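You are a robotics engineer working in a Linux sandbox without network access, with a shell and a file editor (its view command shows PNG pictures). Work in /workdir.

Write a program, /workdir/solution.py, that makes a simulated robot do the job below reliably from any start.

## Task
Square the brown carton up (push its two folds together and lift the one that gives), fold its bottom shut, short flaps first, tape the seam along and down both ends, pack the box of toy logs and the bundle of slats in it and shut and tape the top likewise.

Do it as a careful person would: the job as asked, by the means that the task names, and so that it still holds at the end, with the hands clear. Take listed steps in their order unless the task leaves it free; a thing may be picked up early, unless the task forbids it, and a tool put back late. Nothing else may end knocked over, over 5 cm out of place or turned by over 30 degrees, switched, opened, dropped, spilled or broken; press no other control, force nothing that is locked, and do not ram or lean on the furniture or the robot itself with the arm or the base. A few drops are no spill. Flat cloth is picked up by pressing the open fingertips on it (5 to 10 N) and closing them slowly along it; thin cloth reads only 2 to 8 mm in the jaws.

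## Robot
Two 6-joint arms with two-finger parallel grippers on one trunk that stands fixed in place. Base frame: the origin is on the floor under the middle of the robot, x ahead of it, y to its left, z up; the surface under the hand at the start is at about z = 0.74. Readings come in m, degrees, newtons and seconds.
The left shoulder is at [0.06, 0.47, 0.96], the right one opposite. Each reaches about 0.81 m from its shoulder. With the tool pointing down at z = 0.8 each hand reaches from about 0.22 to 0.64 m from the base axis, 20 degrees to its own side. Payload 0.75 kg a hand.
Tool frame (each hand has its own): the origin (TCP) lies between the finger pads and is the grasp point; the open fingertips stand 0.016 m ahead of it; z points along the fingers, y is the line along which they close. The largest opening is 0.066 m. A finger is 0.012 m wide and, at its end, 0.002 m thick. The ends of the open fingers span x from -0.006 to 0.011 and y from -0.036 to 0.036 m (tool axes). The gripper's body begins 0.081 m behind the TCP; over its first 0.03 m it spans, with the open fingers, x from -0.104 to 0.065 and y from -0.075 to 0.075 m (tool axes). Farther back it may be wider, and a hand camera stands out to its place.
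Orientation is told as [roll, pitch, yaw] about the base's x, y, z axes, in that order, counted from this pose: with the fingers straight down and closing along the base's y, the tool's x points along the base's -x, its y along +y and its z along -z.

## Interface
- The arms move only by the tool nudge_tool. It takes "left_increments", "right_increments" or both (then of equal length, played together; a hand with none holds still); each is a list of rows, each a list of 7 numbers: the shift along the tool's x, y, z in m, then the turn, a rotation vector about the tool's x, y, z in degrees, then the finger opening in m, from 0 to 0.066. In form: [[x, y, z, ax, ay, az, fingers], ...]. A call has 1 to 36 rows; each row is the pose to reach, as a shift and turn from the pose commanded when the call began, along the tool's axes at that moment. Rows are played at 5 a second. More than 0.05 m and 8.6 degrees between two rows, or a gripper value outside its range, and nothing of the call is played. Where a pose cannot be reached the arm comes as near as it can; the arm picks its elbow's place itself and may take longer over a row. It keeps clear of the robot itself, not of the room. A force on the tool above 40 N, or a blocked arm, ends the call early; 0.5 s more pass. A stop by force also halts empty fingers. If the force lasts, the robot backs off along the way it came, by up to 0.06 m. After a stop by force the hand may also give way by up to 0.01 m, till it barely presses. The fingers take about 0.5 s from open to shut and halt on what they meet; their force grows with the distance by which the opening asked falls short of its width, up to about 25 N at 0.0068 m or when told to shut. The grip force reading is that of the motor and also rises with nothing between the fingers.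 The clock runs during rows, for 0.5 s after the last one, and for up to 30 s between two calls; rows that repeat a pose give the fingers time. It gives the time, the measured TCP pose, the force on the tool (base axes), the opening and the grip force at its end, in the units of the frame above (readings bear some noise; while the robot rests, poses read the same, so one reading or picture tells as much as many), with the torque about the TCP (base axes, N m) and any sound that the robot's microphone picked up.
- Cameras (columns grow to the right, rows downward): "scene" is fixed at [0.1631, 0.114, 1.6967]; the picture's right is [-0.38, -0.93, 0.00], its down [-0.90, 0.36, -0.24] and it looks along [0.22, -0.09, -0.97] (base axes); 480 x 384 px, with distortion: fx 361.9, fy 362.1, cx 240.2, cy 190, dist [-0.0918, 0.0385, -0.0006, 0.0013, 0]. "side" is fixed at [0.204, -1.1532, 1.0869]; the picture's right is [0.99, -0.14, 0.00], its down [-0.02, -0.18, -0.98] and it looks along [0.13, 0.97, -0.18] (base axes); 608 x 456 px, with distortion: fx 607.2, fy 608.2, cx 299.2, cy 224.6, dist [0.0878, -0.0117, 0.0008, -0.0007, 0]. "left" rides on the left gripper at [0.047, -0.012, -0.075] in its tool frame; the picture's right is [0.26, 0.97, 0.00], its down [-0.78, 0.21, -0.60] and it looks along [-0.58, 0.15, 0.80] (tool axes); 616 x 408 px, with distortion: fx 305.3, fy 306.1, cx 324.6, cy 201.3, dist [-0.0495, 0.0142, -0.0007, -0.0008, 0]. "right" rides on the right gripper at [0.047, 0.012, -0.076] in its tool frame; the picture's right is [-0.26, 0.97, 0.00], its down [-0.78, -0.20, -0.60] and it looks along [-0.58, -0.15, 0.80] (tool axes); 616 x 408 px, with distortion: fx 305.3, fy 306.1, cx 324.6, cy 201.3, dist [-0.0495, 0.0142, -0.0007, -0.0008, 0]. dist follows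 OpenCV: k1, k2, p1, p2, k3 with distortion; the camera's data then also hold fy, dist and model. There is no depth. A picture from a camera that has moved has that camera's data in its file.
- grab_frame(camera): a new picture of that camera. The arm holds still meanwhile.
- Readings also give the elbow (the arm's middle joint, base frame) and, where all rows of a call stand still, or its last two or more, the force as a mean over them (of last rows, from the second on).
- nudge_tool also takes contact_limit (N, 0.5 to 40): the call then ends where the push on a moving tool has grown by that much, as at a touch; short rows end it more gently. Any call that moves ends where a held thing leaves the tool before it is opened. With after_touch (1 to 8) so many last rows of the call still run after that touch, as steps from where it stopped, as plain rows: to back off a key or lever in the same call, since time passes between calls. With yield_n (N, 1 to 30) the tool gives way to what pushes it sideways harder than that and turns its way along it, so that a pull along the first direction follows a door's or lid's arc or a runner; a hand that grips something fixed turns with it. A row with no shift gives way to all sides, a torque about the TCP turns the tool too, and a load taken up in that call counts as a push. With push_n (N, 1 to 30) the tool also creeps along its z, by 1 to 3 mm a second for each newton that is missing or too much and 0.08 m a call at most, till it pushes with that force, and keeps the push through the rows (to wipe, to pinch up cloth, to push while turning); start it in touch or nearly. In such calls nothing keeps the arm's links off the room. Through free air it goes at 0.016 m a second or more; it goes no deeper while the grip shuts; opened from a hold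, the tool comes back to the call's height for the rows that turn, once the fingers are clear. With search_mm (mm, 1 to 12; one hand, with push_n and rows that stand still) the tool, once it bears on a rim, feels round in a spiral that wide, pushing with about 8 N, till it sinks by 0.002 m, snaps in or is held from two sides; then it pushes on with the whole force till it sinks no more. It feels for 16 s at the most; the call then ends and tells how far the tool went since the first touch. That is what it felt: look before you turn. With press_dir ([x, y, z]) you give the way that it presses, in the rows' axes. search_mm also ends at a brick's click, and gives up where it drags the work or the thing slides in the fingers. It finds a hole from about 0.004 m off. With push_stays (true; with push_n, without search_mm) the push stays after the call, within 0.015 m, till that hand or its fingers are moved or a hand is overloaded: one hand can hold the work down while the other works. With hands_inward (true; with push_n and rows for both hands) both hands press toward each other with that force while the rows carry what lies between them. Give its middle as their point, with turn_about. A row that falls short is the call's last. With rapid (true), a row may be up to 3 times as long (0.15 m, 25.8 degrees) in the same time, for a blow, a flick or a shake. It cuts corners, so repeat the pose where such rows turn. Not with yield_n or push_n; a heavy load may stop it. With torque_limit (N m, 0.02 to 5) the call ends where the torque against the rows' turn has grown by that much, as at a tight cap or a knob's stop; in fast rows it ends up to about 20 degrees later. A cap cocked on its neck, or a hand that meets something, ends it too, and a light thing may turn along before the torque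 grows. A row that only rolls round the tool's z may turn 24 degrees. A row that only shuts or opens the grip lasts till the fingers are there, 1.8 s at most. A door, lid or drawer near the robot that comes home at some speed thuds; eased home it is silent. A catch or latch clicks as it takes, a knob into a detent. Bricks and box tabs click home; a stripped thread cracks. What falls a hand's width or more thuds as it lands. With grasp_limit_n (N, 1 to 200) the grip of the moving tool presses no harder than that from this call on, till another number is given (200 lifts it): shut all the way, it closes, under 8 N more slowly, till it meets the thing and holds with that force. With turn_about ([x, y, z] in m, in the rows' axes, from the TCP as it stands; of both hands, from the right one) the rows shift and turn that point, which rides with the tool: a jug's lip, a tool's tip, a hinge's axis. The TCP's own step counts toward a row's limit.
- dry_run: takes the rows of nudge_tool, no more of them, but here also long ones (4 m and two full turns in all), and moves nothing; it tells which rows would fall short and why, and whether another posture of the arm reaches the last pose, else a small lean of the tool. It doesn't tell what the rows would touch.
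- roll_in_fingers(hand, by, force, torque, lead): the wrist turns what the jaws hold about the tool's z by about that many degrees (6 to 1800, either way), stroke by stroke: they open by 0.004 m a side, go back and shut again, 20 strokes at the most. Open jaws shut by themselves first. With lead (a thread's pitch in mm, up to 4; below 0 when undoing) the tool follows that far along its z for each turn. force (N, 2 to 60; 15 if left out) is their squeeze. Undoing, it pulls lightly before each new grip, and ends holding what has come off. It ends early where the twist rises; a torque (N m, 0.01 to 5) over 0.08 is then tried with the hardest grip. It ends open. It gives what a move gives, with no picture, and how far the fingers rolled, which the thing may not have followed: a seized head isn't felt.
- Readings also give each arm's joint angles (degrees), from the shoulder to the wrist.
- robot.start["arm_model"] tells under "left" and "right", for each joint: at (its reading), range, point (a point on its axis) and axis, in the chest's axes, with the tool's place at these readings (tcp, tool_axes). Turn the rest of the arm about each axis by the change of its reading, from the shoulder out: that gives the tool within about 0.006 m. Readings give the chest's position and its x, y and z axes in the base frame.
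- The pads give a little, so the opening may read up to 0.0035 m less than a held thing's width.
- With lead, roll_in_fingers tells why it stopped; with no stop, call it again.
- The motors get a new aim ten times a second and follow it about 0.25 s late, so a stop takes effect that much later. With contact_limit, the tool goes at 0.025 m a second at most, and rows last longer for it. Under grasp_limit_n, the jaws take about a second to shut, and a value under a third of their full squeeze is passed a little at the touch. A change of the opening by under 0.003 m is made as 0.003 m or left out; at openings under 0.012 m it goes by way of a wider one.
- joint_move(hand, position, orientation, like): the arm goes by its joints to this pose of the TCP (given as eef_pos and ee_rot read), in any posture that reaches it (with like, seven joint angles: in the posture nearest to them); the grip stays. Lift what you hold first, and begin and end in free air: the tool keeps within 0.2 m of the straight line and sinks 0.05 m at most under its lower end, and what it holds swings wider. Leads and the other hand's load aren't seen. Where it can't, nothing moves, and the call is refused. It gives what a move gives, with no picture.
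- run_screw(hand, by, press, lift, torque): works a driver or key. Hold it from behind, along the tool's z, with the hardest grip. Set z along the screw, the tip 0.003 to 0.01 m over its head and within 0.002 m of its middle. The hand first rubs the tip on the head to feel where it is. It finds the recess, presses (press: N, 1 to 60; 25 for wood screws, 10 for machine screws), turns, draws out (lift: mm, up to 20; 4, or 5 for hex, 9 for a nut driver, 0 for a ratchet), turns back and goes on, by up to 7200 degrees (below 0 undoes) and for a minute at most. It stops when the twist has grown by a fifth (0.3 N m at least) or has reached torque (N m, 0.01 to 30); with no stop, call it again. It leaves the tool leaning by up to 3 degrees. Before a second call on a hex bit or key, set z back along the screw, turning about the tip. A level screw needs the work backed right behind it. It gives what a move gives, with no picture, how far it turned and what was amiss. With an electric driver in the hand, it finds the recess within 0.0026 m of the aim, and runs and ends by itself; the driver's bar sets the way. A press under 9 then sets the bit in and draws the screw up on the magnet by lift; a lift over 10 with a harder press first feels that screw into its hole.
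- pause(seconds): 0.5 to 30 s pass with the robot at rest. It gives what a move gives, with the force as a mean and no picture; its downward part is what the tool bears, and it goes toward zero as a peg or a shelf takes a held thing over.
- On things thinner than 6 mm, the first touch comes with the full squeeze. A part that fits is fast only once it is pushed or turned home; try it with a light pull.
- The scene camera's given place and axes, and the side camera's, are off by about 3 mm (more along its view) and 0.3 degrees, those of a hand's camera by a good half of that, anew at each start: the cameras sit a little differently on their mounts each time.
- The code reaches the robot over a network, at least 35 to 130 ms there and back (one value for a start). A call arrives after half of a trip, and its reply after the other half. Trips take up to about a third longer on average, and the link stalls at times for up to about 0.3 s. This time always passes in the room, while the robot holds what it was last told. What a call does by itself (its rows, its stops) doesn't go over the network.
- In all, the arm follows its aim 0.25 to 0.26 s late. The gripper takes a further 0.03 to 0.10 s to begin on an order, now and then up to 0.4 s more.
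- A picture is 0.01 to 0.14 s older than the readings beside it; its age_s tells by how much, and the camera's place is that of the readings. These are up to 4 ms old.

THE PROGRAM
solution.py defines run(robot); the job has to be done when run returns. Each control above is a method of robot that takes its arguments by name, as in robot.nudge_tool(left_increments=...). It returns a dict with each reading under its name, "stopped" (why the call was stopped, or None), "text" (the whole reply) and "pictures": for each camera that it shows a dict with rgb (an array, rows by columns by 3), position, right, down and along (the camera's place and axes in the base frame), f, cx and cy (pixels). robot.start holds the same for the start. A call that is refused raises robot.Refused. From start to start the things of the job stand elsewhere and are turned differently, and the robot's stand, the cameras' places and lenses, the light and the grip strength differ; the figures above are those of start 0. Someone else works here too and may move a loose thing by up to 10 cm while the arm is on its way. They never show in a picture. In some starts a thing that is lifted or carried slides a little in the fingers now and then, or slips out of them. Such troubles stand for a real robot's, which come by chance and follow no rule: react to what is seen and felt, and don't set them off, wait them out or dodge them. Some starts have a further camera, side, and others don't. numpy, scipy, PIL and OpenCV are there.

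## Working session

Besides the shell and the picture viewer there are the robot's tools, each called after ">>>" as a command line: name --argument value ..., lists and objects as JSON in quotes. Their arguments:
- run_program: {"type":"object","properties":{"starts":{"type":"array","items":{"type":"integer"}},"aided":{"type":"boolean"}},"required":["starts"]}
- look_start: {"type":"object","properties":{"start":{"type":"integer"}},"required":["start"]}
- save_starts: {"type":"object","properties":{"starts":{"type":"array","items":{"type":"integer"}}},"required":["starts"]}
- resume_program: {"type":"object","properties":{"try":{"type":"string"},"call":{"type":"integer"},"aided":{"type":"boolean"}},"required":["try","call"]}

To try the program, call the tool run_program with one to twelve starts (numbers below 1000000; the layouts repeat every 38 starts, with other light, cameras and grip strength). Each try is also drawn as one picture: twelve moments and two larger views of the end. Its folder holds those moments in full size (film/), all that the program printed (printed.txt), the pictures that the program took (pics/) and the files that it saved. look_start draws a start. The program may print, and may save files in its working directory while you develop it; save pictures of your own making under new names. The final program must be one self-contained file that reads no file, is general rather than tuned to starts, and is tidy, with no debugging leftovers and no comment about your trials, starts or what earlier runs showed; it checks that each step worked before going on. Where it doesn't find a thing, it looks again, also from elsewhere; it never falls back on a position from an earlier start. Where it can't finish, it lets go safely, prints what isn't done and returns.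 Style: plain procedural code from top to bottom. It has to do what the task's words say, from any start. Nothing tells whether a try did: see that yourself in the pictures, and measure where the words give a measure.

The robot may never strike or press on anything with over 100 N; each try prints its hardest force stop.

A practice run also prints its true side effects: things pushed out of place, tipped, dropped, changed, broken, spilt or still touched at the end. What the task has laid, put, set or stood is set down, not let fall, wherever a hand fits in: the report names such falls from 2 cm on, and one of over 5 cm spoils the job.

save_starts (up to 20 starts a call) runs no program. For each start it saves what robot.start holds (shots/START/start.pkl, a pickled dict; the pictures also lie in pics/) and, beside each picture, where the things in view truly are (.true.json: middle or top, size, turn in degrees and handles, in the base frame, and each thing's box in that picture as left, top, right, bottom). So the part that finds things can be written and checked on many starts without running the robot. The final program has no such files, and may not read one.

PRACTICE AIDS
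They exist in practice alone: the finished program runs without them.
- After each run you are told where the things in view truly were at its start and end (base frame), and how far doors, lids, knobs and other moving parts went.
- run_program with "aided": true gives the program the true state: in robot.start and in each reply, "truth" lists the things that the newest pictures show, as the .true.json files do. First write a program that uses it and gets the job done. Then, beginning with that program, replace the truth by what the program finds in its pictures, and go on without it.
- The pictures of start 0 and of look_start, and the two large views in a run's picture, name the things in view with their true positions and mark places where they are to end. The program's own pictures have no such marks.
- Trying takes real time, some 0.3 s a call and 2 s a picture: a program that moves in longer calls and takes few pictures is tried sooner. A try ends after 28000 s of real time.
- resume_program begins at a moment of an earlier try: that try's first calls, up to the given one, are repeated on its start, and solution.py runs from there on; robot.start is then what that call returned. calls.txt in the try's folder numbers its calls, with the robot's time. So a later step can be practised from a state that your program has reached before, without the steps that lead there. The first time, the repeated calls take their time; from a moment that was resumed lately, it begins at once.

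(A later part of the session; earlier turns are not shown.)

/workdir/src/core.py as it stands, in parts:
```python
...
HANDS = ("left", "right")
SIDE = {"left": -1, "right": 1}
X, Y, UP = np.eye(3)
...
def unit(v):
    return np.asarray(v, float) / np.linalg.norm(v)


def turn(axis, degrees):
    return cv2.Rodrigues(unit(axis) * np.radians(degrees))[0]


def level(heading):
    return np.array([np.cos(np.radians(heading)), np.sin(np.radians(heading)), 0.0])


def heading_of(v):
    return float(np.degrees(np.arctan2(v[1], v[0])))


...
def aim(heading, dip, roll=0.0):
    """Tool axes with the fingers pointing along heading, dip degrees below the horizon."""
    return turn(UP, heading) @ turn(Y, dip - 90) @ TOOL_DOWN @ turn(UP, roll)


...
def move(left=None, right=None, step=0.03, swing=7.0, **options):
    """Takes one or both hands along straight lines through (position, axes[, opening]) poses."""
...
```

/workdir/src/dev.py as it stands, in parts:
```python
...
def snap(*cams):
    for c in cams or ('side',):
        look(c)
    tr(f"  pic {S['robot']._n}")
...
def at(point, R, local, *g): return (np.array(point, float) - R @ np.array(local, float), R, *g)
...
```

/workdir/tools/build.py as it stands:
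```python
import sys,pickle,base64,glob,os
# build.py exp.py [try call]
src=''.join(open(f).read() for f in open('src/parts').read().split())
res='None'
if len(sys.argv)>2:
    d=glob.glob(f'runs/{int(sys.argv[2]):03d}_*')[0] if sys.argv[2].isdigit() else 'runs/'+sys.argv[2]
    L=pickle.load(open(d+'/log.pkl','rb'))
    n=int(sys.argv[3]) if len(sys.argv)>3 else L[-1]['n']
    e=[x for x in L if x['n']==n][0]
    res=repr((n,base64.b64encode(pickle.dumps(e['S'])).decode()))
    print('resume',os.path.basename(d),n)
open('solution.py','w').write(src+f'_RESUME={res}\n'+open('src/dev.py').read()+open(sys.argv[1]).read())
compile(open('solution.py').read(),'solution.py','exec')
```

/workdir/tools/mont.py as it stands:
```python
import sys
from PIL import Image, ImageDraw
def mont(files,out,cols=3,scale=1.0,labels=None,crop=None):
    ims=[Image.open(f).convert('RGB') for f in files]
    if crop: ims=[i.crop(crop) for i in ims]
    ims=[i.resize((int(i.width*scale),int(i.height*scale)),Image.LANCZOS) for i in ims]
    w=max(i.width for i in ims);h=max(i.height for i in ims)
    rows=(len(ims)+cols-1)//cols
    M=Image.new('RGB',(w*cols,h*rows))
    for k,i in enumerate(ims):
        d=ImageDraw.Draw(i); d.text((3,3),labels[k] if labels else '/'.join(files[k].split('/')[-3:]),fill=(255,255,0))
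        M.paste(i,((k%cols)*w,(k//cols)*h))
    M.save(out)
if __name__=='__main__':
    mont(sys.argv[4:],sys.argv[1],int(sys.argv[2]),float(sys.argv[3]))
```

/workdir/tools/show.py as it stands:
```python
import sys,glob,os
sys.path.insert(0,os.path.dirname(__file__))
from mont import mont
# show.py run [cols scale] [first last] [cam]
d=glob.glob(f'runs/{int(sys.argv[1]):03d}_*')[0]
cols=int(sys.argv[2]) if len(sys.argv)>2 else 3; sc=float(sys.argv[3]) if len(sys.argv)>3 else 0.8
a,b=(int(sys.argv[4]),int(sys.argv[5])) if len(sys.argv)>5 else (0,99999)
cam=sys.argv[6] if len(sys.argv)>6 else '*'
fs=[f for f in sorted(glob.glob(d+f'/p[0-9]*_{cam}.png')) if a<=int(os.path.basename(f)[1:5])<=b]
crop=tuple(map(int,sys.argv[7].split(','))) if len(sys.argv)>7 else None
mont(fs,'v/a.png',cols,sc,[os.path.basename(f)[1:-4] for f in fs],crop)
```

>>> resume_program --try "025_start2" --call 70 --aided true

```text
start 2: the program ran to its end; ended at 140 s after 36 calls; force stops 1, the hardest at 40 N; side effects: order carton left bottom is still touched; order carton front bottom is still touched; order carton right bottom is still touched; order carton does not stay where it was left; picture: runs/028_start2/film.png
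truly, at the start (base frame, m): brown carton middle [0.437, -0.01, 0.742], turned -90.0 degrees; box of toy logs middle [0.446, 0.238, 0.761], turned 2.0 degrees; brown carton inside top [0.397, -0.01, 0.813], turned -90.0 degrees; bundle of slats middle [0.542, 0.18, 0.755], turned 0.0 degrees; brown carton front bottom flap middle [0.356, -0.01, 0.742], turned to 0.0 degrees (shut 90.0, open 0.0); brown carton left bottom flap middle [0.36, 0.025, 0.748], turned to 0.0 degrees (shut 90.0, open 0.0); brown carton back bottom flap middle [0.356, -0.15, 0.751], turned to 0.0 degrees (shut 90.0, open 0.0); brown carton left wall middle [0.437, 0.025, 0.748], turned to 2.0 degrees (shut 90.0, open 0.0); brown carton back wall middle [0.437, -0.15, 0.751], turned to 178.0 degrees (shut 90.0, open 0.0); brown carton left top flap middle [0.514, 0.025, 0.748], turned to 0.0 degrees (shut 90.0, open 0.0); brown carton front top flap middle [0.518, -0.01, 0.742], turned to 0.0 degrees (shut 90.0, open 0.0); brown carton back top flap middle [0.518, -0.15, 0.751], turned to 0.0 degrees (shut 90.0, open 0.0); red tape gun middle [0.456, -0.364, 0.769], turned 0.0 degrees; carton leaflet middle [0.741, -0.08, 0.873], turned -90.0 degrees
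truly, at the end (base frame, m): brown carton middle [0.438, -0.175, 0.909], turned -49.0 degrees; box of toy logs middle [0.446, 0.238, 0.761], turned 2.0 degrees; brown carton inside top [0.49, -0.123, 0.946], turned -49.0 degrees; bundle of slats middle [0.542, 0.18, 0.755], turned 0.0 degrees; brown carton left bottom flap middle [0.442, -0.073, 0.92], turned to 120.6 degrees (shut 90.0, open 0.0); brown carton front bottom flap middle [0.43, -0.168, 0.989], turned to -7.1 degrees (shut 90.0, open 0.0); brown carton left wall middle [0.425, -0.051, 0.893], turned to 86.8 degrees (shut 90.0, open 0.0); brown carton right bottom flap middle [0.54, -0.178, 0.968], turned to 72.9 degrees (shut 90.0, open 0.0); brown carton right wall middle [0.565, -0.211, 0.921], turned to 86.8 degrees (shut 90.0, open 0.0); brown carton left top flap middle [0.43, -0.061, 0.816], turned to -0.0 degrees (shut 90.0, open 0.0); brown carton back bottom flap middle [0.547, -0.076, 0.985], turned to -1.5 degrees (shut 90.0, open 0.0); brown carton back wall middle [0.551, -0.087, 0.905], turned to 93.2 degrees (shut 90.0, open 0.0); brown carton front top flap middle [0.443, -0.186, 0.828], turned to -0.8 degrees (shut 90.0, open 0.0); brown carton right top flap middle [0.569, -0.22, 0.844], turned to -0.0 degrees (shut 90.0, open 0.0); brown carton back top flap middle [0.556, -0.097, 0.824], turned to 1.0 degrees (shut 90.0, open 0.0); red tape gun middle [0.467, -0.38, 0.769], turned -1.0 degrees
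truly, parts that move: brown carton front bottom flap turns from 90 (shut) to 0 (open) degrees: 0 at the start, -9 to 8 on the way, -7.1 at the end; brown carton left bottom flap turns from 90 (shut) to 0 (open) degrees: 0 at the start, 0 to 120.8 on the way, 120.6 at the end; brown carton back bottom flap turns from 90 (shut) to 0 (open) degrees: 0 at the start, -4.8 to 0 on the way, -1.5 at the end; brown carton left wall turns from 90 (shut) to 0 (open) degrees: 2 at the start, 2 to 92.6 on the way, 86.8 at the end; brown carton back wall turns from 90 (shut) to 0 (open) degrees: 178 at the start, 87.4 to 178 on the way, 93.2 at the end; brown carton left top flap turns from 90 (shut) to 0 (open) degrees: 0 at the start, 0 to 0 on the way, -0 at the end; brown carton front top flap turns from 90 (shut) to 0 (open) degrees: 0 at the start, -1.1 to 3.4 on the way, -0.8 at the end; brown carton back top flap turns from 90 (shut) to 0 (open) degrees: 0 at the start, 0 to 5.3 on the way, 1 at the end
```

```bash
cd /workdir; cut -c1-130 runs/028_start2/log.txt; python3 tools/show.py 28 6 1 0 999 side 260,20,520,290
```

```text
#71 t94 | l [362 13 970] e[1 -1 1] a0.7 F[-1 0 -5] w0.0 | r [487 -268 968] e[0 0 0] a0.1 F[14 0 -1] w0.0
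#72 t99 | l [395 -63 916] e[0 -2 7] a1.2 F[0 -2 6] w0.0 | r [452 -190 913] e[-1 3 5] a0.8 F[2 1 7] w0.0
  pic 73 rb=95 lb=93 bb=-2 fb=-1 rt=-0 lt=0 bt=0 ft=0 lw=87 | C[ 336 -159  856] y-66 t90
#74 t104 | r [386 -230 962] e[1 0 -1] a0.1 F[11 2 -2] w66.1
  pic 75 lb=96 rb=47 fb=-1 bb=-2 lt=0 bt=0 ft=0 rt=-0 lw=87 | C[ 336 -159  856] y-66 t90
#76 t107 | r [383 -220 912] e[1 2 4] a1.1 F[2 0 6] w66.1
  pic 77 lb=97 rb=95 fb=-1 bb=-2 lt=0 rt=-0 ft=0 bt=0 lw=87 | C[ 336 -159  856] y-66 t90
#78 t110 | r [388 -207 924] e[0 1 3] a1.3 F[-7 -4 4] w66.1
  pic 79 lb=98 rb=98 fb=5 bb=-1 lt=0 rt=-0 bt=2 ft=0 lw=87 | C[ 339 -158  856] y-66 t90
#80 t112 | r [394 -202 928] e[-2 1 3] a0.5 F[-10 -3  4] w62.3
  pic 81 lb=98 fb=6 rb=98 bb=-1 lt=0 ft=-0 bt=5 rt=-0 lw=87 | C[ 353 -156  856] y-63 t90
#82 t113 | r [403 -199 926] e[0 2 5] a1.1 F[-11 -3  4] w48.1
  pic 83 lb=99 fb=8 rb=95 bb=-1 lt=0 ft=-0 bt=5 rt=-0 lw=87 | C[ 366 -156  856] y-58 t90
#84 t116 | r [408 -187 932] e[0 0 2] a0.4 F[-10 -5  2] w51.1
  pic 85 lb=99 fb=2 rb=83 bb=-1 lt=0 ft=-0 bt=3 rt=-0 lw=87 | C[ 368 -155  856] y-57 t90
#86 t118 | r [410 -177 940] e[-1 1 2] a0.2 F[-8 -3 -1] w60.8
  pic 87 lb=99 fb=2 rb=63 bb=-1 lt=0 ft=-0 bt=3 rt=-0 lw=87 | C[ 369 -154  856] y-56 t90
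#88 t119 | r [408 -173 929] e[1 0 2] a0.4 F[3 -1 5] w64.1
  pic 89 lb=99 fb=1 rb=59 bb=-1 lt=0 ft=-1 bt=2 rt=-0 lw=87 | C[ 368 -150  856] y-57 t90
#90 t121 | r [396 -179 925] e[1 4 7] a0.9 F[10 6 3] w31.1
  pic 91 lb=99 fb=-2 rb=69 bb=-1 lt=0 ft=2 bt=1 rt=-0 lw=93 | C[ 376 -143  856] y-65 t90
#92 t123 | r [387 -180 928] e[0 10 16] a3.8 F[6 6 6] w26.5
  pic 93 lb=101 fb=6 rb=72 bb=-1 lt=0 ft=1 bt=1 rt=-0 lw=91 | C[ 367 -146  858] y-70 t90 | G[ 467 -380  769] y-1 t0
#94 t128 | l [432 -65 962] e[-3 0 -1] a0.5 F[-10 10 -2] w65.3
  pic 95 fb=-6 lb=59 bb=-5 rb=76 ft=-1 rt=-0 lt=-0 bt=1 lw=86 | C[ 382 -147  857] y-65 t87
#96 t130 | l [409 -77 963] e[0 0 0] a0.1 F[9 -11 -2] w65.5
  pic 97 fb=-7 lb=59 rb=76 bb=-2 ft=-1 rt=-0 lt=-0 bt=1 lw=87 | C[ 382 -147  857] y-63 t85
#98 t131 | l [395 -82 954] e[0 0 2] a0.3 F[4 -4 1] w65.5
  pic 99 fb=-7 lb=64 rb=76 bb=-2 ft=-1 rt=-0 lt=-0 bt=1 lw=87 | C[ 382 -147  857] y-63 t85
#100 t133 | l [391 -86 940] e[6 1 6] a1.1 F[3 -1 6] w65.2
  pic 101 fb=-7 lb=78 rb=76 bb=-2 ft=-1 lt=-0 rt=-0 bt=1 lw=87 | C[ 381 -146  857] y-61 t83
#102 t135 | l [392 -86 926] e[10 1 14] a2.1 F[6 0 10] w64.6
  pic 103 lb=89 fb=-9 rb=76 bb=-2 ft=3 lt=-0 rt=-0 bt=1 lw=87 | C[ 379 -147  857] y-60 t84
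#104 t140 | r [458 -203 983] e[0 0 0] a0.1 F[4 0 1] w4.9 stopped in row 21 (right hand): the force on the tool passed its limit at
  pic 106 lb=121 fb=-7 rb=73 bb=-2 lt=-0 ft=-1 rt=-0 bt=1 lw=87 | C[ 438 -175  909] y-49 t92
```

```bash
cd /workdir; python3 tools/show.py 28 4 1.6 77 83 side 270,30,520,280
```

```text
(no output)
```

View /workdir/v/a.png

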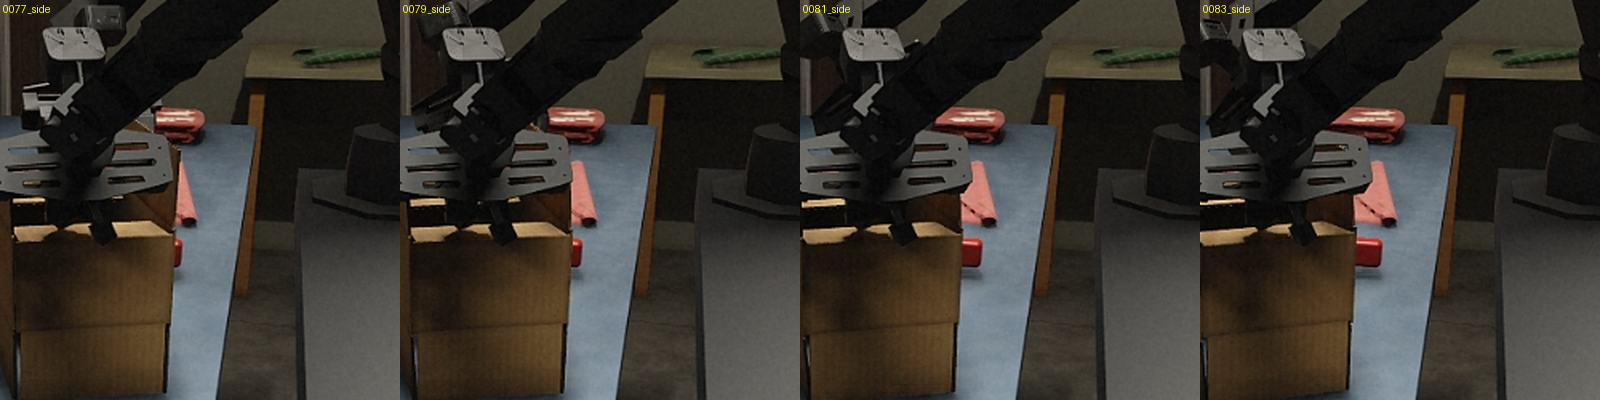

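```bash
cd /workdir; cat > exp/e24.py <<'E'
LOW=np.array([0.008,0,0.016])
c=np.array([0.404,-0.136,0.902]); yaw=114
e1,e2=level(yaw),level(yaw-90)
def two(h,sg,I,O,alongI=None,alongO=None,dip=38):
    I,O=np.array(I)*1e-3,np.array(O)*1e-3
    e=e1*-SIDE[h]; R0=aim(heading_of(-e),dip); n=-R0[:,0]
    v=e2*sg*(O[0]-I[0])+n*(O[1]-I[1])/n[2]
    w=np.linalg.norm(v); y=unit(v)*np.sign(R0[:,1]@e2*sg)
    R=np.column_stack([np.cross(y,R0[:,2]),y,R0[:,2]])
    mid=c+e*alongI*1e-3+e2*sg*I[0]+UP*I[1]+v/2 if alongI is not None else c+e*alongO*1e-3+e2*sg*O[0]+UP*O[1]-v/2
    return at(mid,R,LOW,w)
def both(sg,*ws,**k):
    return move(**{h:[two(h,sg,*w) for w in ws] for h in HANDS},**k)
def experiment():
    sg=-1
    both(sg,((38,50),(104,50),150))
    both(sg,*[((38,z),(104,z),107-d) for d,z in ((0,50),(20,42),(32,24),(34,5),(32,-14))],step=0.006); snap('side')
    for O in ((80,24),(62,34),(52,32),(44,26)):
        both(sg,((38,-14),O,75),step=0.004,swing=4); snap('side')
    snap('scene')
    for I,O,a in (((10,-4),(42,22),46),((-22,16),(40,16),46),((-26,6),(38,2),35),((-26,0),(36,-8),25)):
        both(sg,(I,O,None,a),step=0.004,swing=4); snap('side')
    move(right=two('right',sg,(35,-9.8),(36,-10),None,25),step=0.006); snap('side')
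    h='left'
    move(left=[two(h,sg,(-26,30),(38,30),None,40),two(h,sg,(-26,60),(38,60),None,160),two(h,-sg,(24,55),(90,55),160),two(h,-sg,(24,55),(90,55),30)],step=0.012); snap('side')
    for O,a in (((62,55),30),((44,46),30),((36,20),45),((33,-8),60)):
        move(left=two(h,-sg,(O[0]-66,O[1]),O,a),step=0.005); snap('side')
    move(right=[two('right',sg,(35,30),(36,30),None,40),two('right',sg,(35,100),(36,100),None,150)],step=0.01); snap('side','scene')
E
python3 tools/build.py exp/e24.py 25 70 && python3 tools/fake.py
```

```text
resume 025_start2 70
FAST JOINT left 71 [ 62.  10. 111.  90.   7. -82.] [ 64.   9. 110.  42.   5. -39.]
FAST JOINT left 71 [ 64.   9. 110.  42.   5. -39.] [ 67.   9. 108.  -3.   8.   1.]
fake time 45 ok
left [ 52.  10.  68.  -4.   5. -43.] [ 67.  40. 108.  37.  27.  58.]
right [   1.   15.   87.   51.   70. -136.] [ 20.  29. 111.  61.  95. -38.]
```

>>> resume_program --try "025_start2" --call 70 --aided true

```text
start 2: the program ran to its end; ended at 139 s after 35 calls; force stops 0; side effects: order carton left bottom is still touched; order carton front bottom is still touched; order carton right bottom is still touched; picture: runs/029_start2/film.png
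truly, at the start (base frame, m): brown carton middle [0.437, -0.01, 0.742], turned -90.0 degrees; box of toy logs middle [0.446, 0.238, 0.761], turned 2.0 degrees; brown carton inside top [0.397, -0.01, 0.813], turned -90.0 degrees; bundle of slats middle [0.542, 0.18, 0.755], turned 0.0 degrees; brown carton front bottom flap middle [0.356, -0.01, 0.742], turned to 0.0 degrees (shut 90.0, open 0.0); brown carton left bottom flap middle [0.36, 0.025, 0.748], turned to 0.0 degrees (shut 90.0, open 0.0); brown carton back bottom flap middle [0.356, -0.15, 0.751], turned to 0.0 degrees (shut 90.0, open 0.0); brown carton left wall middle [0.437, 0.025, 0.748], turned to 2.0 degrees (shut 90.0, open 0.0); brown carton back wall middle [0.437, -0.15, 0.751], turned to 178.0 degrees (shut 90.0, open 0.0); brown carton left top flap middle [0.514, 0.025, 0.748], turned to 0.0 degrees (shut 90.0, open 0.0); brown carton front top flap middle [0.518, -0.01, 0.742], turned to 0.0 degrees (shut 90.0, open 0.0); brown carton back top flap middle [0.518, -0.15, 0.751], turned to 0.0 degrees (shut 90.0, open 0.0); red tape gun middle [0.456, -0.364, 0.769], turned 0.0 degrees; carton leaflet middle [0.741, -0.08, 0.873], turned -90.0 degrees
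truly, at the end (base frame, m): brown carton middle [0.406, -0.265, 0.942], turned -64.0 degrees; box of toy logs middle [0.446, 0.238, 0.761], turned 2.0 degrees; brown carton inside top [0.478, -0.229, 0.957], turned -64.0 degrees; bundle of slats middle [0.542, 0.18, 0.755], turned 0.0 degrees; brown carton front bottom flap middle [0.42, -0.254, 1.021], turned to -14.9 degrees (shut 90.0, open 0.0); brown carton left bottom flap middle [0.418, -0.106, 0.943], turned to -106.4 degrees (shut 90.0, open 0.0); brown carton left wall middle [0.423, -0.143, 0.915], turned to 86.6 degrees (shut 90.0, open 0.0); brown carton right bottom flap middle [0.518, -0.295, 0.974], turned to 69.9 degrees (shut 90.0, open 0.0); brown carton right wall middle [0.516, -0.335, 0.924], turned to 86.6 degrees (shut 90.0, open 0.0); brown carton left top flap middle [0.403, -0.157, 0.842], turned to 0.0 degrees (shut 90.0, open 0.0); brown carton front top flap middle [0.386, -0.278, 0.865], turned to 1.3 degrees (shut 90.0, open 0.0); brown carton back bottom flap middle [0.555, -0.2, 0.975], turned to -1.5 degrees (shut 90.0, open 0.0); brown carton back wall middle [0.533, -0.214, 0.898], turned to 93.4 degrees (shut 90.0, open 0.0); brown carton right top flap middle [0.496, -0.348, 0.851], turned to 1.3 degrees (shut 90.0, open 0.0); brown carton back top flap middle [0.511, -0.228, 0.821], turned to 0.7 degrees (shut 90.0, open 0.0); red tape gun middle [0.471, -0.387, 0.769], turned -3.0 degrees
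truly, parts that move: brown carton front bottom flap turns from 90 (shut) to 0 (open) degrees: 0 at the start, -14.9 to 29 on the way, -14.9 at the end; brown carton left bottom flap turns from 90 (shut) to 0 (open) degrees: 0 at the start, -120.2 to 102.1 on the way, -106.4 at the end; brown carton back bottom flap turns from 90 (shut) to 0 (open) degrees: 0 at the start, -2.3 to 0 on the way, -1.5 at the end; brown carton left wall turns from 90 (shut) to 0 (open) degrees: 2 at the start, 2 to 92.7 on the way, 86.6 at the end; brown carton back wall turns from 90 (shut) to 0 (open) degrees: 178 at the start, 87.3 to 178 on the way, 93.4 at the end; brown carton left top flap turns from 90 (shut) to 0 (open) degrees: 0 at the start, 0 to 0 on the way, 0 at the end; brown carton front top flap turns from 90 (shut) to 0 (open) degrees: 0 at the start, -2.7 to 1.3 on the way, 1.3 at the end; brown carton back top flap turns from 90 (shut) to 0 (open) degrees: 0 at the start, -0.1 to 7.5 on the way, 0.7 at the end
```

```bash
cd /workdir; cut -c1-130 runs/029_start2/log.txt
```

```text
#71 t94 | l [275 -21 968] e[0 0 0] a0.8 F[-1 1 -6] w64.8 | r [403 -309 968] e[0 0 0] a0.2 F[11 -1 -2] w65.5
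#72 t100 | l [308 -91 914] e[2 -2 10] a1.4 F[1 -4 8] w64.8 | r [374 -238 909] e[1 2 5] a1.3 F[2 1 8] w65.5
  pic 73 rb=102 lb=96 fb=-2 bb=-2 rt=-0 lt=0 ft=-0 bt=1 lw=87 | C[ 338 -160  856] y-67 t90
#74 t104 | l [330 -95 928] e[3 -1 7] a0.9 F[-5 9 4] w64.6 | r [384 -218 925] e[0 3 4] a1.3 F[-5 -2 5] w62.5
  pic 75 lb=102 rb=104 fb=10 bb=-2 rt=-0 lt=0 ft=0 bt=-0 lw=87 | C[ 337 -161  856] y-67 t90
#76 t106 | l [339 -93 931] e[1 0 7] a0.9 F[-5 8 3] w64.4 | r [391 -212 929] e[-1 2 5] a1.9 F[-9 -3 4] w64.6
  pic 77 lb=102 fb=18 rb=104 bb=-1 rt=-0 lt=0 ft=-1 bt=4 lw=87 | C[ 345 -157  856] y-67 t90
#78 t107 | l [344 -91 930] e[2 -2 8] a1.6 F[3 -4 7] w61.4 | r [396 -210 927] e[-2 3 5] a1.4 F[-13  0  5] w60.1
  pic 79 fb=22 lb=101 rb=104 bb=-1 rt=-0 lt=0 ft=-2 bt=8 lw=87 | C[ 351 -155  856] y-66 t90
#80 t108 | l [346 -88 928] e[2 -4 9] a2.7 F[10 -14  6] w51.1 | r [400 -209 925] e[-3 5 7] a2.3 F[-11  0  7] w52.0
  pic 81 lb=98 fb=29 rb=102 bb=-1 rt=-0 lt=0 ft=-3 bt=6 lw=87 | C[ 355 -153  856] y-65 t90
  pic 82 lb=98 fb=29 rb=102 bb=-1 rt=-0 lt=0 ft=-3 bt=6 lw=87 | C[ 355 -153  856] y-65 t90
#83 t111 | l [359 -86 929] e[0 -1 4] a0.4 F[-6 7 2] w47.0 | r [412 -203 927] e[-1 1 2] a0.3 F[-7 -2 2] w45.5
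  pic 84 lb=91 fb=11 rb=92 bb=-1 lt=0 rt=-0 ft=-2 bt=2 lw=87 | C[ 370 -148  856] y-64 t90
#85 t114 | l [374 -90 934] e[0 0 0] a0.2 F[-7 10 0] w60.8 | r [416 -188 936] e[-1 0 1] a0.4 F[-9 -4 1] w62.1
  pic 86 fb=11 lb=86 rb=71 bb=-1 ft=-2 lt=0 rt=-0 bt=1 lw=88 | C[ 375 -138  856] y-63 t90
#87 t116 | l [382 -101 926] e[1 0 3] a0.1 F[-7 11 3] w63.9 | r [415 -176 923] e[0 0 1] a0.1 F[3 0 3] w62.1
  pic 88 fb=10 rb=83 lb=76 bb=-1 ft=-1 rt=-0 lt=0 bt=1 lw=92 | C[ 382 -143  856] y-63 t90
#89 t118 | l [387 -109 924] e[1 3 10] a0.5 F[-18 32  9] w63.9 | r [423 -180 920] e[13 -14  6] a2.2 F[4 -16 13] w61.9
  pic 90 fb=11 rb=82 lb=73 bb=-1 ft=-2 rt=-0 lt=0 bt=1 lw=91 | C[ 387 -149  856] y-62 t90
#91 t119 | r [400 -192 920] e[17 -11 12] a3.5 F[17 -8 9] w4.7
  pic 92 fb=-2 lb=73 rb=85 bb=-1 ft=1 rt=-0 lt=0 bt=2 lw=93 | C[ 388 -150  856] y-67 t89
#93 t126 | l [440 -78 973] e[-1 0 0] a0.1 F[-9 11 -1] w63.9
  pic 94 fb=-10 bb=-2 rb=78 lb=6 ft=-0 rt=-0 bt=1 lt=0 lw=87 | C[ 372 -139  856] y-61 t89
#95 t128 | l [415 -90 973] e[0 0 0] a0.3 F[10 -12  0] w63.9
  pic 96 fb=-10 rb=78 lb=6 bb=-2 ft=-0 rt=-0 bt=1 lt=0 lw=87 | C[ 372 -139  856] y-60 t89
#97 t130 | l [400 -97 965] e[1 0 1] a0.3 F[8 -11  0] w63.9
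  pic 98 fb=-10 lb=6 rb=78 bb=-2 ft=-0 rt=-0 lt=0 bt=1 lw=87 | C[ 372 -139  856] y-60 t89
#99 t132 | l [389 -87 947] e[4 0 8] a1.3 F[8 -10  2] w63.7
  pic 100 fb=-10 lb=2 rb=78 bb=-2 ft=-1 rt=-0 lt=0 bt=1 lw=87 | C[ 371 -139  856] y-60 t89
#101 t134 | l [381 -75 934] e[5 -1 24] a2.8 F[8 -4 6] w63.7
  pic 102 fb=-10 lb=-20 rb=78 bb=-2 ft=0 lt=0 rt=-0 bt=1 lw=87 | C[ 370 -139  856] y-59 t88
#103 t138 | r [435 -297 1006] e[0 -2 -12] a1.7 F[-5 -1 -6] w2.5
  pic 105 fb=-15 lb=-106 rb=70 bb=-2 lt=0 ft=1 rt=1 bt=1 lw=87 | C[ 406 -264  942] y-64 t108
```

```bash
cd /workdir; cat > exp/e25.py <<'E'
c=np.array([0.404,-0.136,0.902]); yaw=114
e1,e2=level(yaw),level(yaw-90)
def finger(h,sg,which,along,lat,z,rho,w,dip=40):
    """which=-1: inner finger's lower corner, +1: outer finger's upper corner at the given place"""
    e=e1*-SIDE[h]; R0=aim(heading_of(-e),dip); s=np.sign(R0[:,1]@e2*sg)
    R=R0@turn(UP,s*rho)
    local=np.array([0.008 if which<0 else 0.002,s*which*w/2000,0.016])
    return at(c+(e*along+e2*sg*lat+UP*z)*1e-3,R,local,w/1000)
def both(sg,*ws,**k):
    return move(**{h:[finger(h,sg,*w) for w in ws] for h in HANDS},**k)
def experiment():
    sg=-1
    both(sg,(-1,150,32,50,0,66))
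    both(sg,*[(-1,107-d,32,z,0,66) for d,z in ((0,50),(20,42),(30,24),(28,5),(18,-24))],step=0.006); snap('side')
    for rs in (((15,66),(30,66),(45,66)),((55,66),(62,66)),((70,64),(78,60)),((84,56),(90,50))):
        both(sg,*[(-1,89,32,-24,r,w) for r,w in rs],step=0.003,swing=3); snap('side')
    snap('scene')
    for ws in ([(1,56,26,18,r,w) for r,w in ((90,40),(75,40),(60,42))],[(1,56,28,12,r,w) for r,w in ((45,46),(30,52),(15,58))],[(1,45,32,2,5,60)],[(1,25,34,-8,0,60)]):
        both(sg,*ws,step=0.004,swing=4); snap('side')
E
python3 tools/build.py exp/e25.py 25 70 && python3 tools/fake.py
```

```text
resume 025_start2 70
FAST JOINT left 71 [ 60.  10. 112.  96.  12. -84.] [ 62.  10. 110.  70.   9. -62.]
FAST JOINT left 71 [ 62.  10. 110.  70.   9. -62.] [ 64.  10. 108.  31.   8. -29.]
FAST JOINT left 71 [ 64.  10. 108.  31.   8. -29.] [ 66.  10. 106.   1.  11.  -4.]
fake time 27 ok
left [ 57.  11.  75.   1.   5. -25.] [ 66.  40. 106.  26.  17.  60.]
right [   2.   16.   91.   50.   72. -128.] [ 20.  29. 109.  58.  87. -31.]
```

>>> resume_program --try "025_start2" --call 70 --aided true

```text
start 2: the program ran to its end; ended at 120 s after 20 calls; force stops 0; side effects: order carton front bottom is still touched; picture: runs/030_start2/film.png
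truly, at the start (base frame, m): brown carton middle [0.437, -0.01, 0.742], turned -90.0 degrees; box of toy logs middle [0.446, 0.238, 0.761], turned 2.0 degrees; brown carton inside top [0.397, -0.01, 0.813], turned -90.0 degrees; bundle of slats middle [0.542, 0.18, 0.755], turned 0.0 degrees; brown carton front bottom flap middle [0.356, -0.01, 0.742], turned to 0.0 degrees (shut 90.0, open 0.0); brown carton left bottom flap middle [0.36, 0.025, 0.748], turned to 0.0 degrees (shut 90.0, open 0.0); brown carton back bottom flap middle [0.356, -0.15, 0.751], turned to 0.0 degrees (shut 90.0, open 0.0); brown carton left wall middle [0.437, 0.025, 0.748], turned to 2.0 degrees (shut 90.0, open 0.0); brown carton back wall middle [0.437, -0.15, 0.751], turned to 178.0 degrees (shut 90.0, open 0.0); brown carton left top flap middle [0.514, 0.025, 0.748], turned to 0.0 degrees (shut 90.0, open 0.0); brown carton front top flap middle [0.518, -0.01, 0.742], turned to 0.0 degrees (shut 90.0, open 0.0); brown carton back top flap middle [0.518, -0.15, 0.751], turned to 0.0 degrees (shut 90.0, open 0.0); red tape gun middle [0.456, -0.364, 0.769], turned 0.0 degrees; carton leaflet middle [0.741, -0.08, 0.873], turned -90.0 degrees
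truly, at the end (base frame, m): brown carton middle [0.348, -0.157, 0.856], turned -67.0 degrees; box of toy logs middle [0.446, 0.238, 0.761], turned 2.0 degrees; brown carton inside top [0.414, -0.129, 0.896], turned -67.0 degrees; bundle of slats middle [0.542, 0.18, 0.755], turned 0.0 degrees; brown carton front bottom flap middle [0.381, -0.143, 0.902], turned to 90.3 degrees (shut 90.0, open 0.0); brown carton left bottom flap middle [0.386, -0.066, 0.898], turned to 90.0 degrees (shut 90.0, open 0.0); brown carton right bottom flap middle [0.444, -0.196, 0.898], turned to 90.0 degrees (shut 90.0, open 0.0); brown carton back bottom flap middle [0.483, -0.105, 0.938], turned to -1.3 degrees (shut 90.0, open 0.0); brown carton left wall middle [0.373, -0.033, 0.856], turned to 87.9 degrees (shut 90.0, open 0.0); brown carton right wall middle [0.457, -0.229, 0.856], turned to 87.9 degrees (shut 90.0, open 0.0); brown carton back wall middle [0.482, -0.105, 0.856], turned to 92.1 degrees (shut 90.0, open 0.0); brown carton front top flap middle [0.348, -0.157, 0.775], turned to 0.9 degrees (shut 90.0, open 0.0); brown carton left top flap middle [0.373, -0.033, 0.779], turned to -0.0 degrees (shut 90.0, open 0.0); brown carton back top flap middle [0.48, -0.106, 0.775], turned to 3.8 degrees (shut 90.0, open 0.0); red tape gun middle [0.467, -0.38, 0.769], turned -1.0 degrees; carton leaflet middle [0.741, -0.08, 0.873], turned -90.0 degrees
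truly, parts that move: brown carton front bottom flap turns from 90 (shut) to 0 (open) degrees: 0 at the start, -4.1 to 90.3 on the way, 90.3 at the end; brown carton left bottom flap turns from 90 (shut) to 0 (open) degrees: 0 at the start, 0 to 105.6 on the way, 90 at the end; brown carton back bottom flap turns from 90 (shut) to 0 (open) degrees: 0 at the start, -6.4 to 0 on the way, -1.3 at the end; brown carton left wall turns from 90 (shut) to 0 (open) degrees: 2 at the start, 2 to 88 on the way, 87.9 at the end; brown carton back wall turns from 90 (shut) to 0 (open) degrees: 178 at the start, 92 to 178 on the way, 92.1 at the end; brown carton left top flap turns from 90 (shut) to 0 (open) degrees: 0 at the start, 0 to 0 on the way, -0 at the end; brown carton front top flap turns from 90 (shut) to 0 (open) degrees: 0 at the start, -4.4 to 0.9 on the way, 0.9 at the end; brown carton back top flap turns from 90 (shut) to 0 (open) degrees: 0 at the start, 0 to 11.1 on the way, 3.8 at the end
```

```bash
cd /workdir; cut -c1-130 runs/030_start2/log.txt
```

```text
#71 t94 | l [280 -19 969] e[0 0 0] a0.8 F[-1 1 -6] w64.8 | r [409 -306 968] e[0 0 0] a0.2 F[11 -1 -1] w65.5
#72 t100 | l [310 -84 929] e[5 -9 35] a5.0 F[4 -7 19] w65.2 | r [386 -238 923] e[2 13 28] a5.7 F[-5 3 29] w65.3
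  pic 73 rb=72 lb=66 fb=-4 bb=-6 rt=-0 lt=0 ft=-4 bt=4 lw=86 | C[ 341 -159  856] y-66 t90
#74 t103 | l [329 -85 927] e[4 -4 17] a2.5 F[-2 6 8] w63.9 | r [393 -225 924] e[1 7 13] a4.2 F[-10 -1 13] w65.0
  pic 75 rb=108 lb=106 fb=9 bb=-1 rt=-0 lt=-0 ft=-1 bt=2 lw=87 | C[ 339 -160  856] y-66 t90
#76 t106 | l [339 -83 931] e[5 -4 18] a2.4 F[-2 4 9] w64.8 | r [399 -219 928] e[-1 7 15] a4.7 F[-8 -1 13] w65.0
  pic 77 lb=104 rb=106 fb=27 bb=-1 rt=-0 lt=-0 ft=-1 bt=1 lw=87 | C[ 339 -160  856] y-67 t90
#78 t108 | l [350 -77 930] e[7 -3 18] a2.6 F[4 -3 14] w58.3 | r [408 -213 927] e[-1 9 15] a2.0 F[-12  4 13] w58.9
  pic 79 lb=104 rb=105 fb=47 bb=-1 lt=-0 rt=-0 ft=-2 bt=2 lw=87 | C[ 339 -160  856] y-66 t90
#80 t110 | l [353 -71 924] e[6 -3 17] a2.6 F[8 -10  8] w47.9 | r [415 -214 922] e[-2 9 15] a2.3 F[-11  3 14] w48.2
  pic 81 lb=105 rb=106 fb=62 bb=-1 lt=-0 rt=-0 ft=-1 bt=1 lw=87 | C[ 339 -160  856] y-66 t90
  pic 82 lb=105 rb=106 fb=62 bb=-1 lt=-0 rt=-0 ft=-1 bt=1 lw=87 | C[ 339 -160  856] y-66 t90
#83 t113 | l [356 -73 924] e[-3 -4 7] a0.9 F[-8 7 4] w41.2 | r [423 -211 924] e[0 3 7] a0.8 F[-9 -2 6] w40.3
  pic 84 rb=97 lb=100 fb=56 bb=-1 lt=-0 rt=-0 ft=-4 bt=11 lw=88 | C[ 351 -156  856] y-67 t90
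#85 t116 | l [373 -73 926] e[-2 -3 6] a0.8 F[-7 6 3] w57.2 | r [431 -198 927] e[-3 4 7] a0.9 F[-11 -3  6] w59.0
  pic 86 rb=87 lb=89 fb=64 bb=-1 lt=-0 rt=-0 ft=-3 bt=11 lw=88 | C[ 352 -155  856] y-67 t90
#87 t118 | l [377 -86 922] e[-2 -2 8] a0.7 F[-5 9 5] w60.3 | r [426 -187 921] e[0 3 7] a1.0 F[6 1 7] w58.5
  pic 88 lb=90 rb=89 fb=85 bb=-1 lt=-0 rt=-0 ft=-0 bt=5 lw=88 | C[ 349 -156  856] y-67 t90
#89 t120 | l [388 -107 921] e[2 -3 15] a1.7 F[-6 10 7] w60.1 | r [418 -166 920] e[3 5 14] a2.5 F[8 2 19] w58.3
  pic 90 fb=90 lb=90 rb=90 bb=-1 ft=1 lt=-0 rt=-0 bt=4 lw=88 | C[ 348 -157  856] y-67 t90
```

```bash
cd /workdir; ls; ls exp tools src runs | head -120; wc -l src/*.py exp/*.py
```

```text
exp
pics
runs
shots
solution.py
src
start0
tools
v
exp:
e1.py
e10.py
e11.py
e12.py
e13.py
e14.py
e15.py
e16.py
e17.py
e18.py
e19.py
e2.py
e20.py
e21.py
e22.py
e23.py
e24.py
e25.py
e3.py
e4.py
e5.py
e6.py
e7.py
e8.py
e9.py

runs:
003_start2
004_start2
005_start2
006_start2
006_start23
006_start4
007_start2
007_start23
008_start2
009_start2
010_start2
010_start23
010_start4
011_start2
012_start2
013_start2
014_start2
015_start2
016_start2
017_start2
018_start2
019_start2
020_start2
021_start2
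022_start2
023_start2
024_start2
025_start2
026_start2
027_start2
028_start2
029_start2
030_start2

src:
core.py
dev.py
parts

tools:
build.py
cal.pkl
fake.py
geo.py
kin.py
leaf.py
leaf2.py
leaf3.py
leafref.png
mont.py
o1.py
reach1.py
reach2.py
servo.py
servo2.py
servo3.py
servo4.py
show.py
tab.py
  222 src/core.py
  112 src/dev.py
   11 exp/e1.py
   23 exp/e10.py
    8 exp/e11.py
   15 exp/e12.py
   13 exp/e13.py
    7 exp/e14.py
    9 exp/e15.py
    8 exp/e16.py
   21 exp/e17.py
   12 exp/e18.py
   12 exp/e19.py
   26 exp/e2.py
   32 exp/e20.py
   16 exp/e21.py
   19 exp/e22.py
   32 exp/e23.py
   28 exp/e24.py
   19 exp/e25.py
   25 exp/e3.py
   26 exp/e4.py
    8 exp/e5.py
   23 exp/e6.py
   17 exp/e7.py
   11 exp/e8.py
   21 exp/e9.py
  776 total
```

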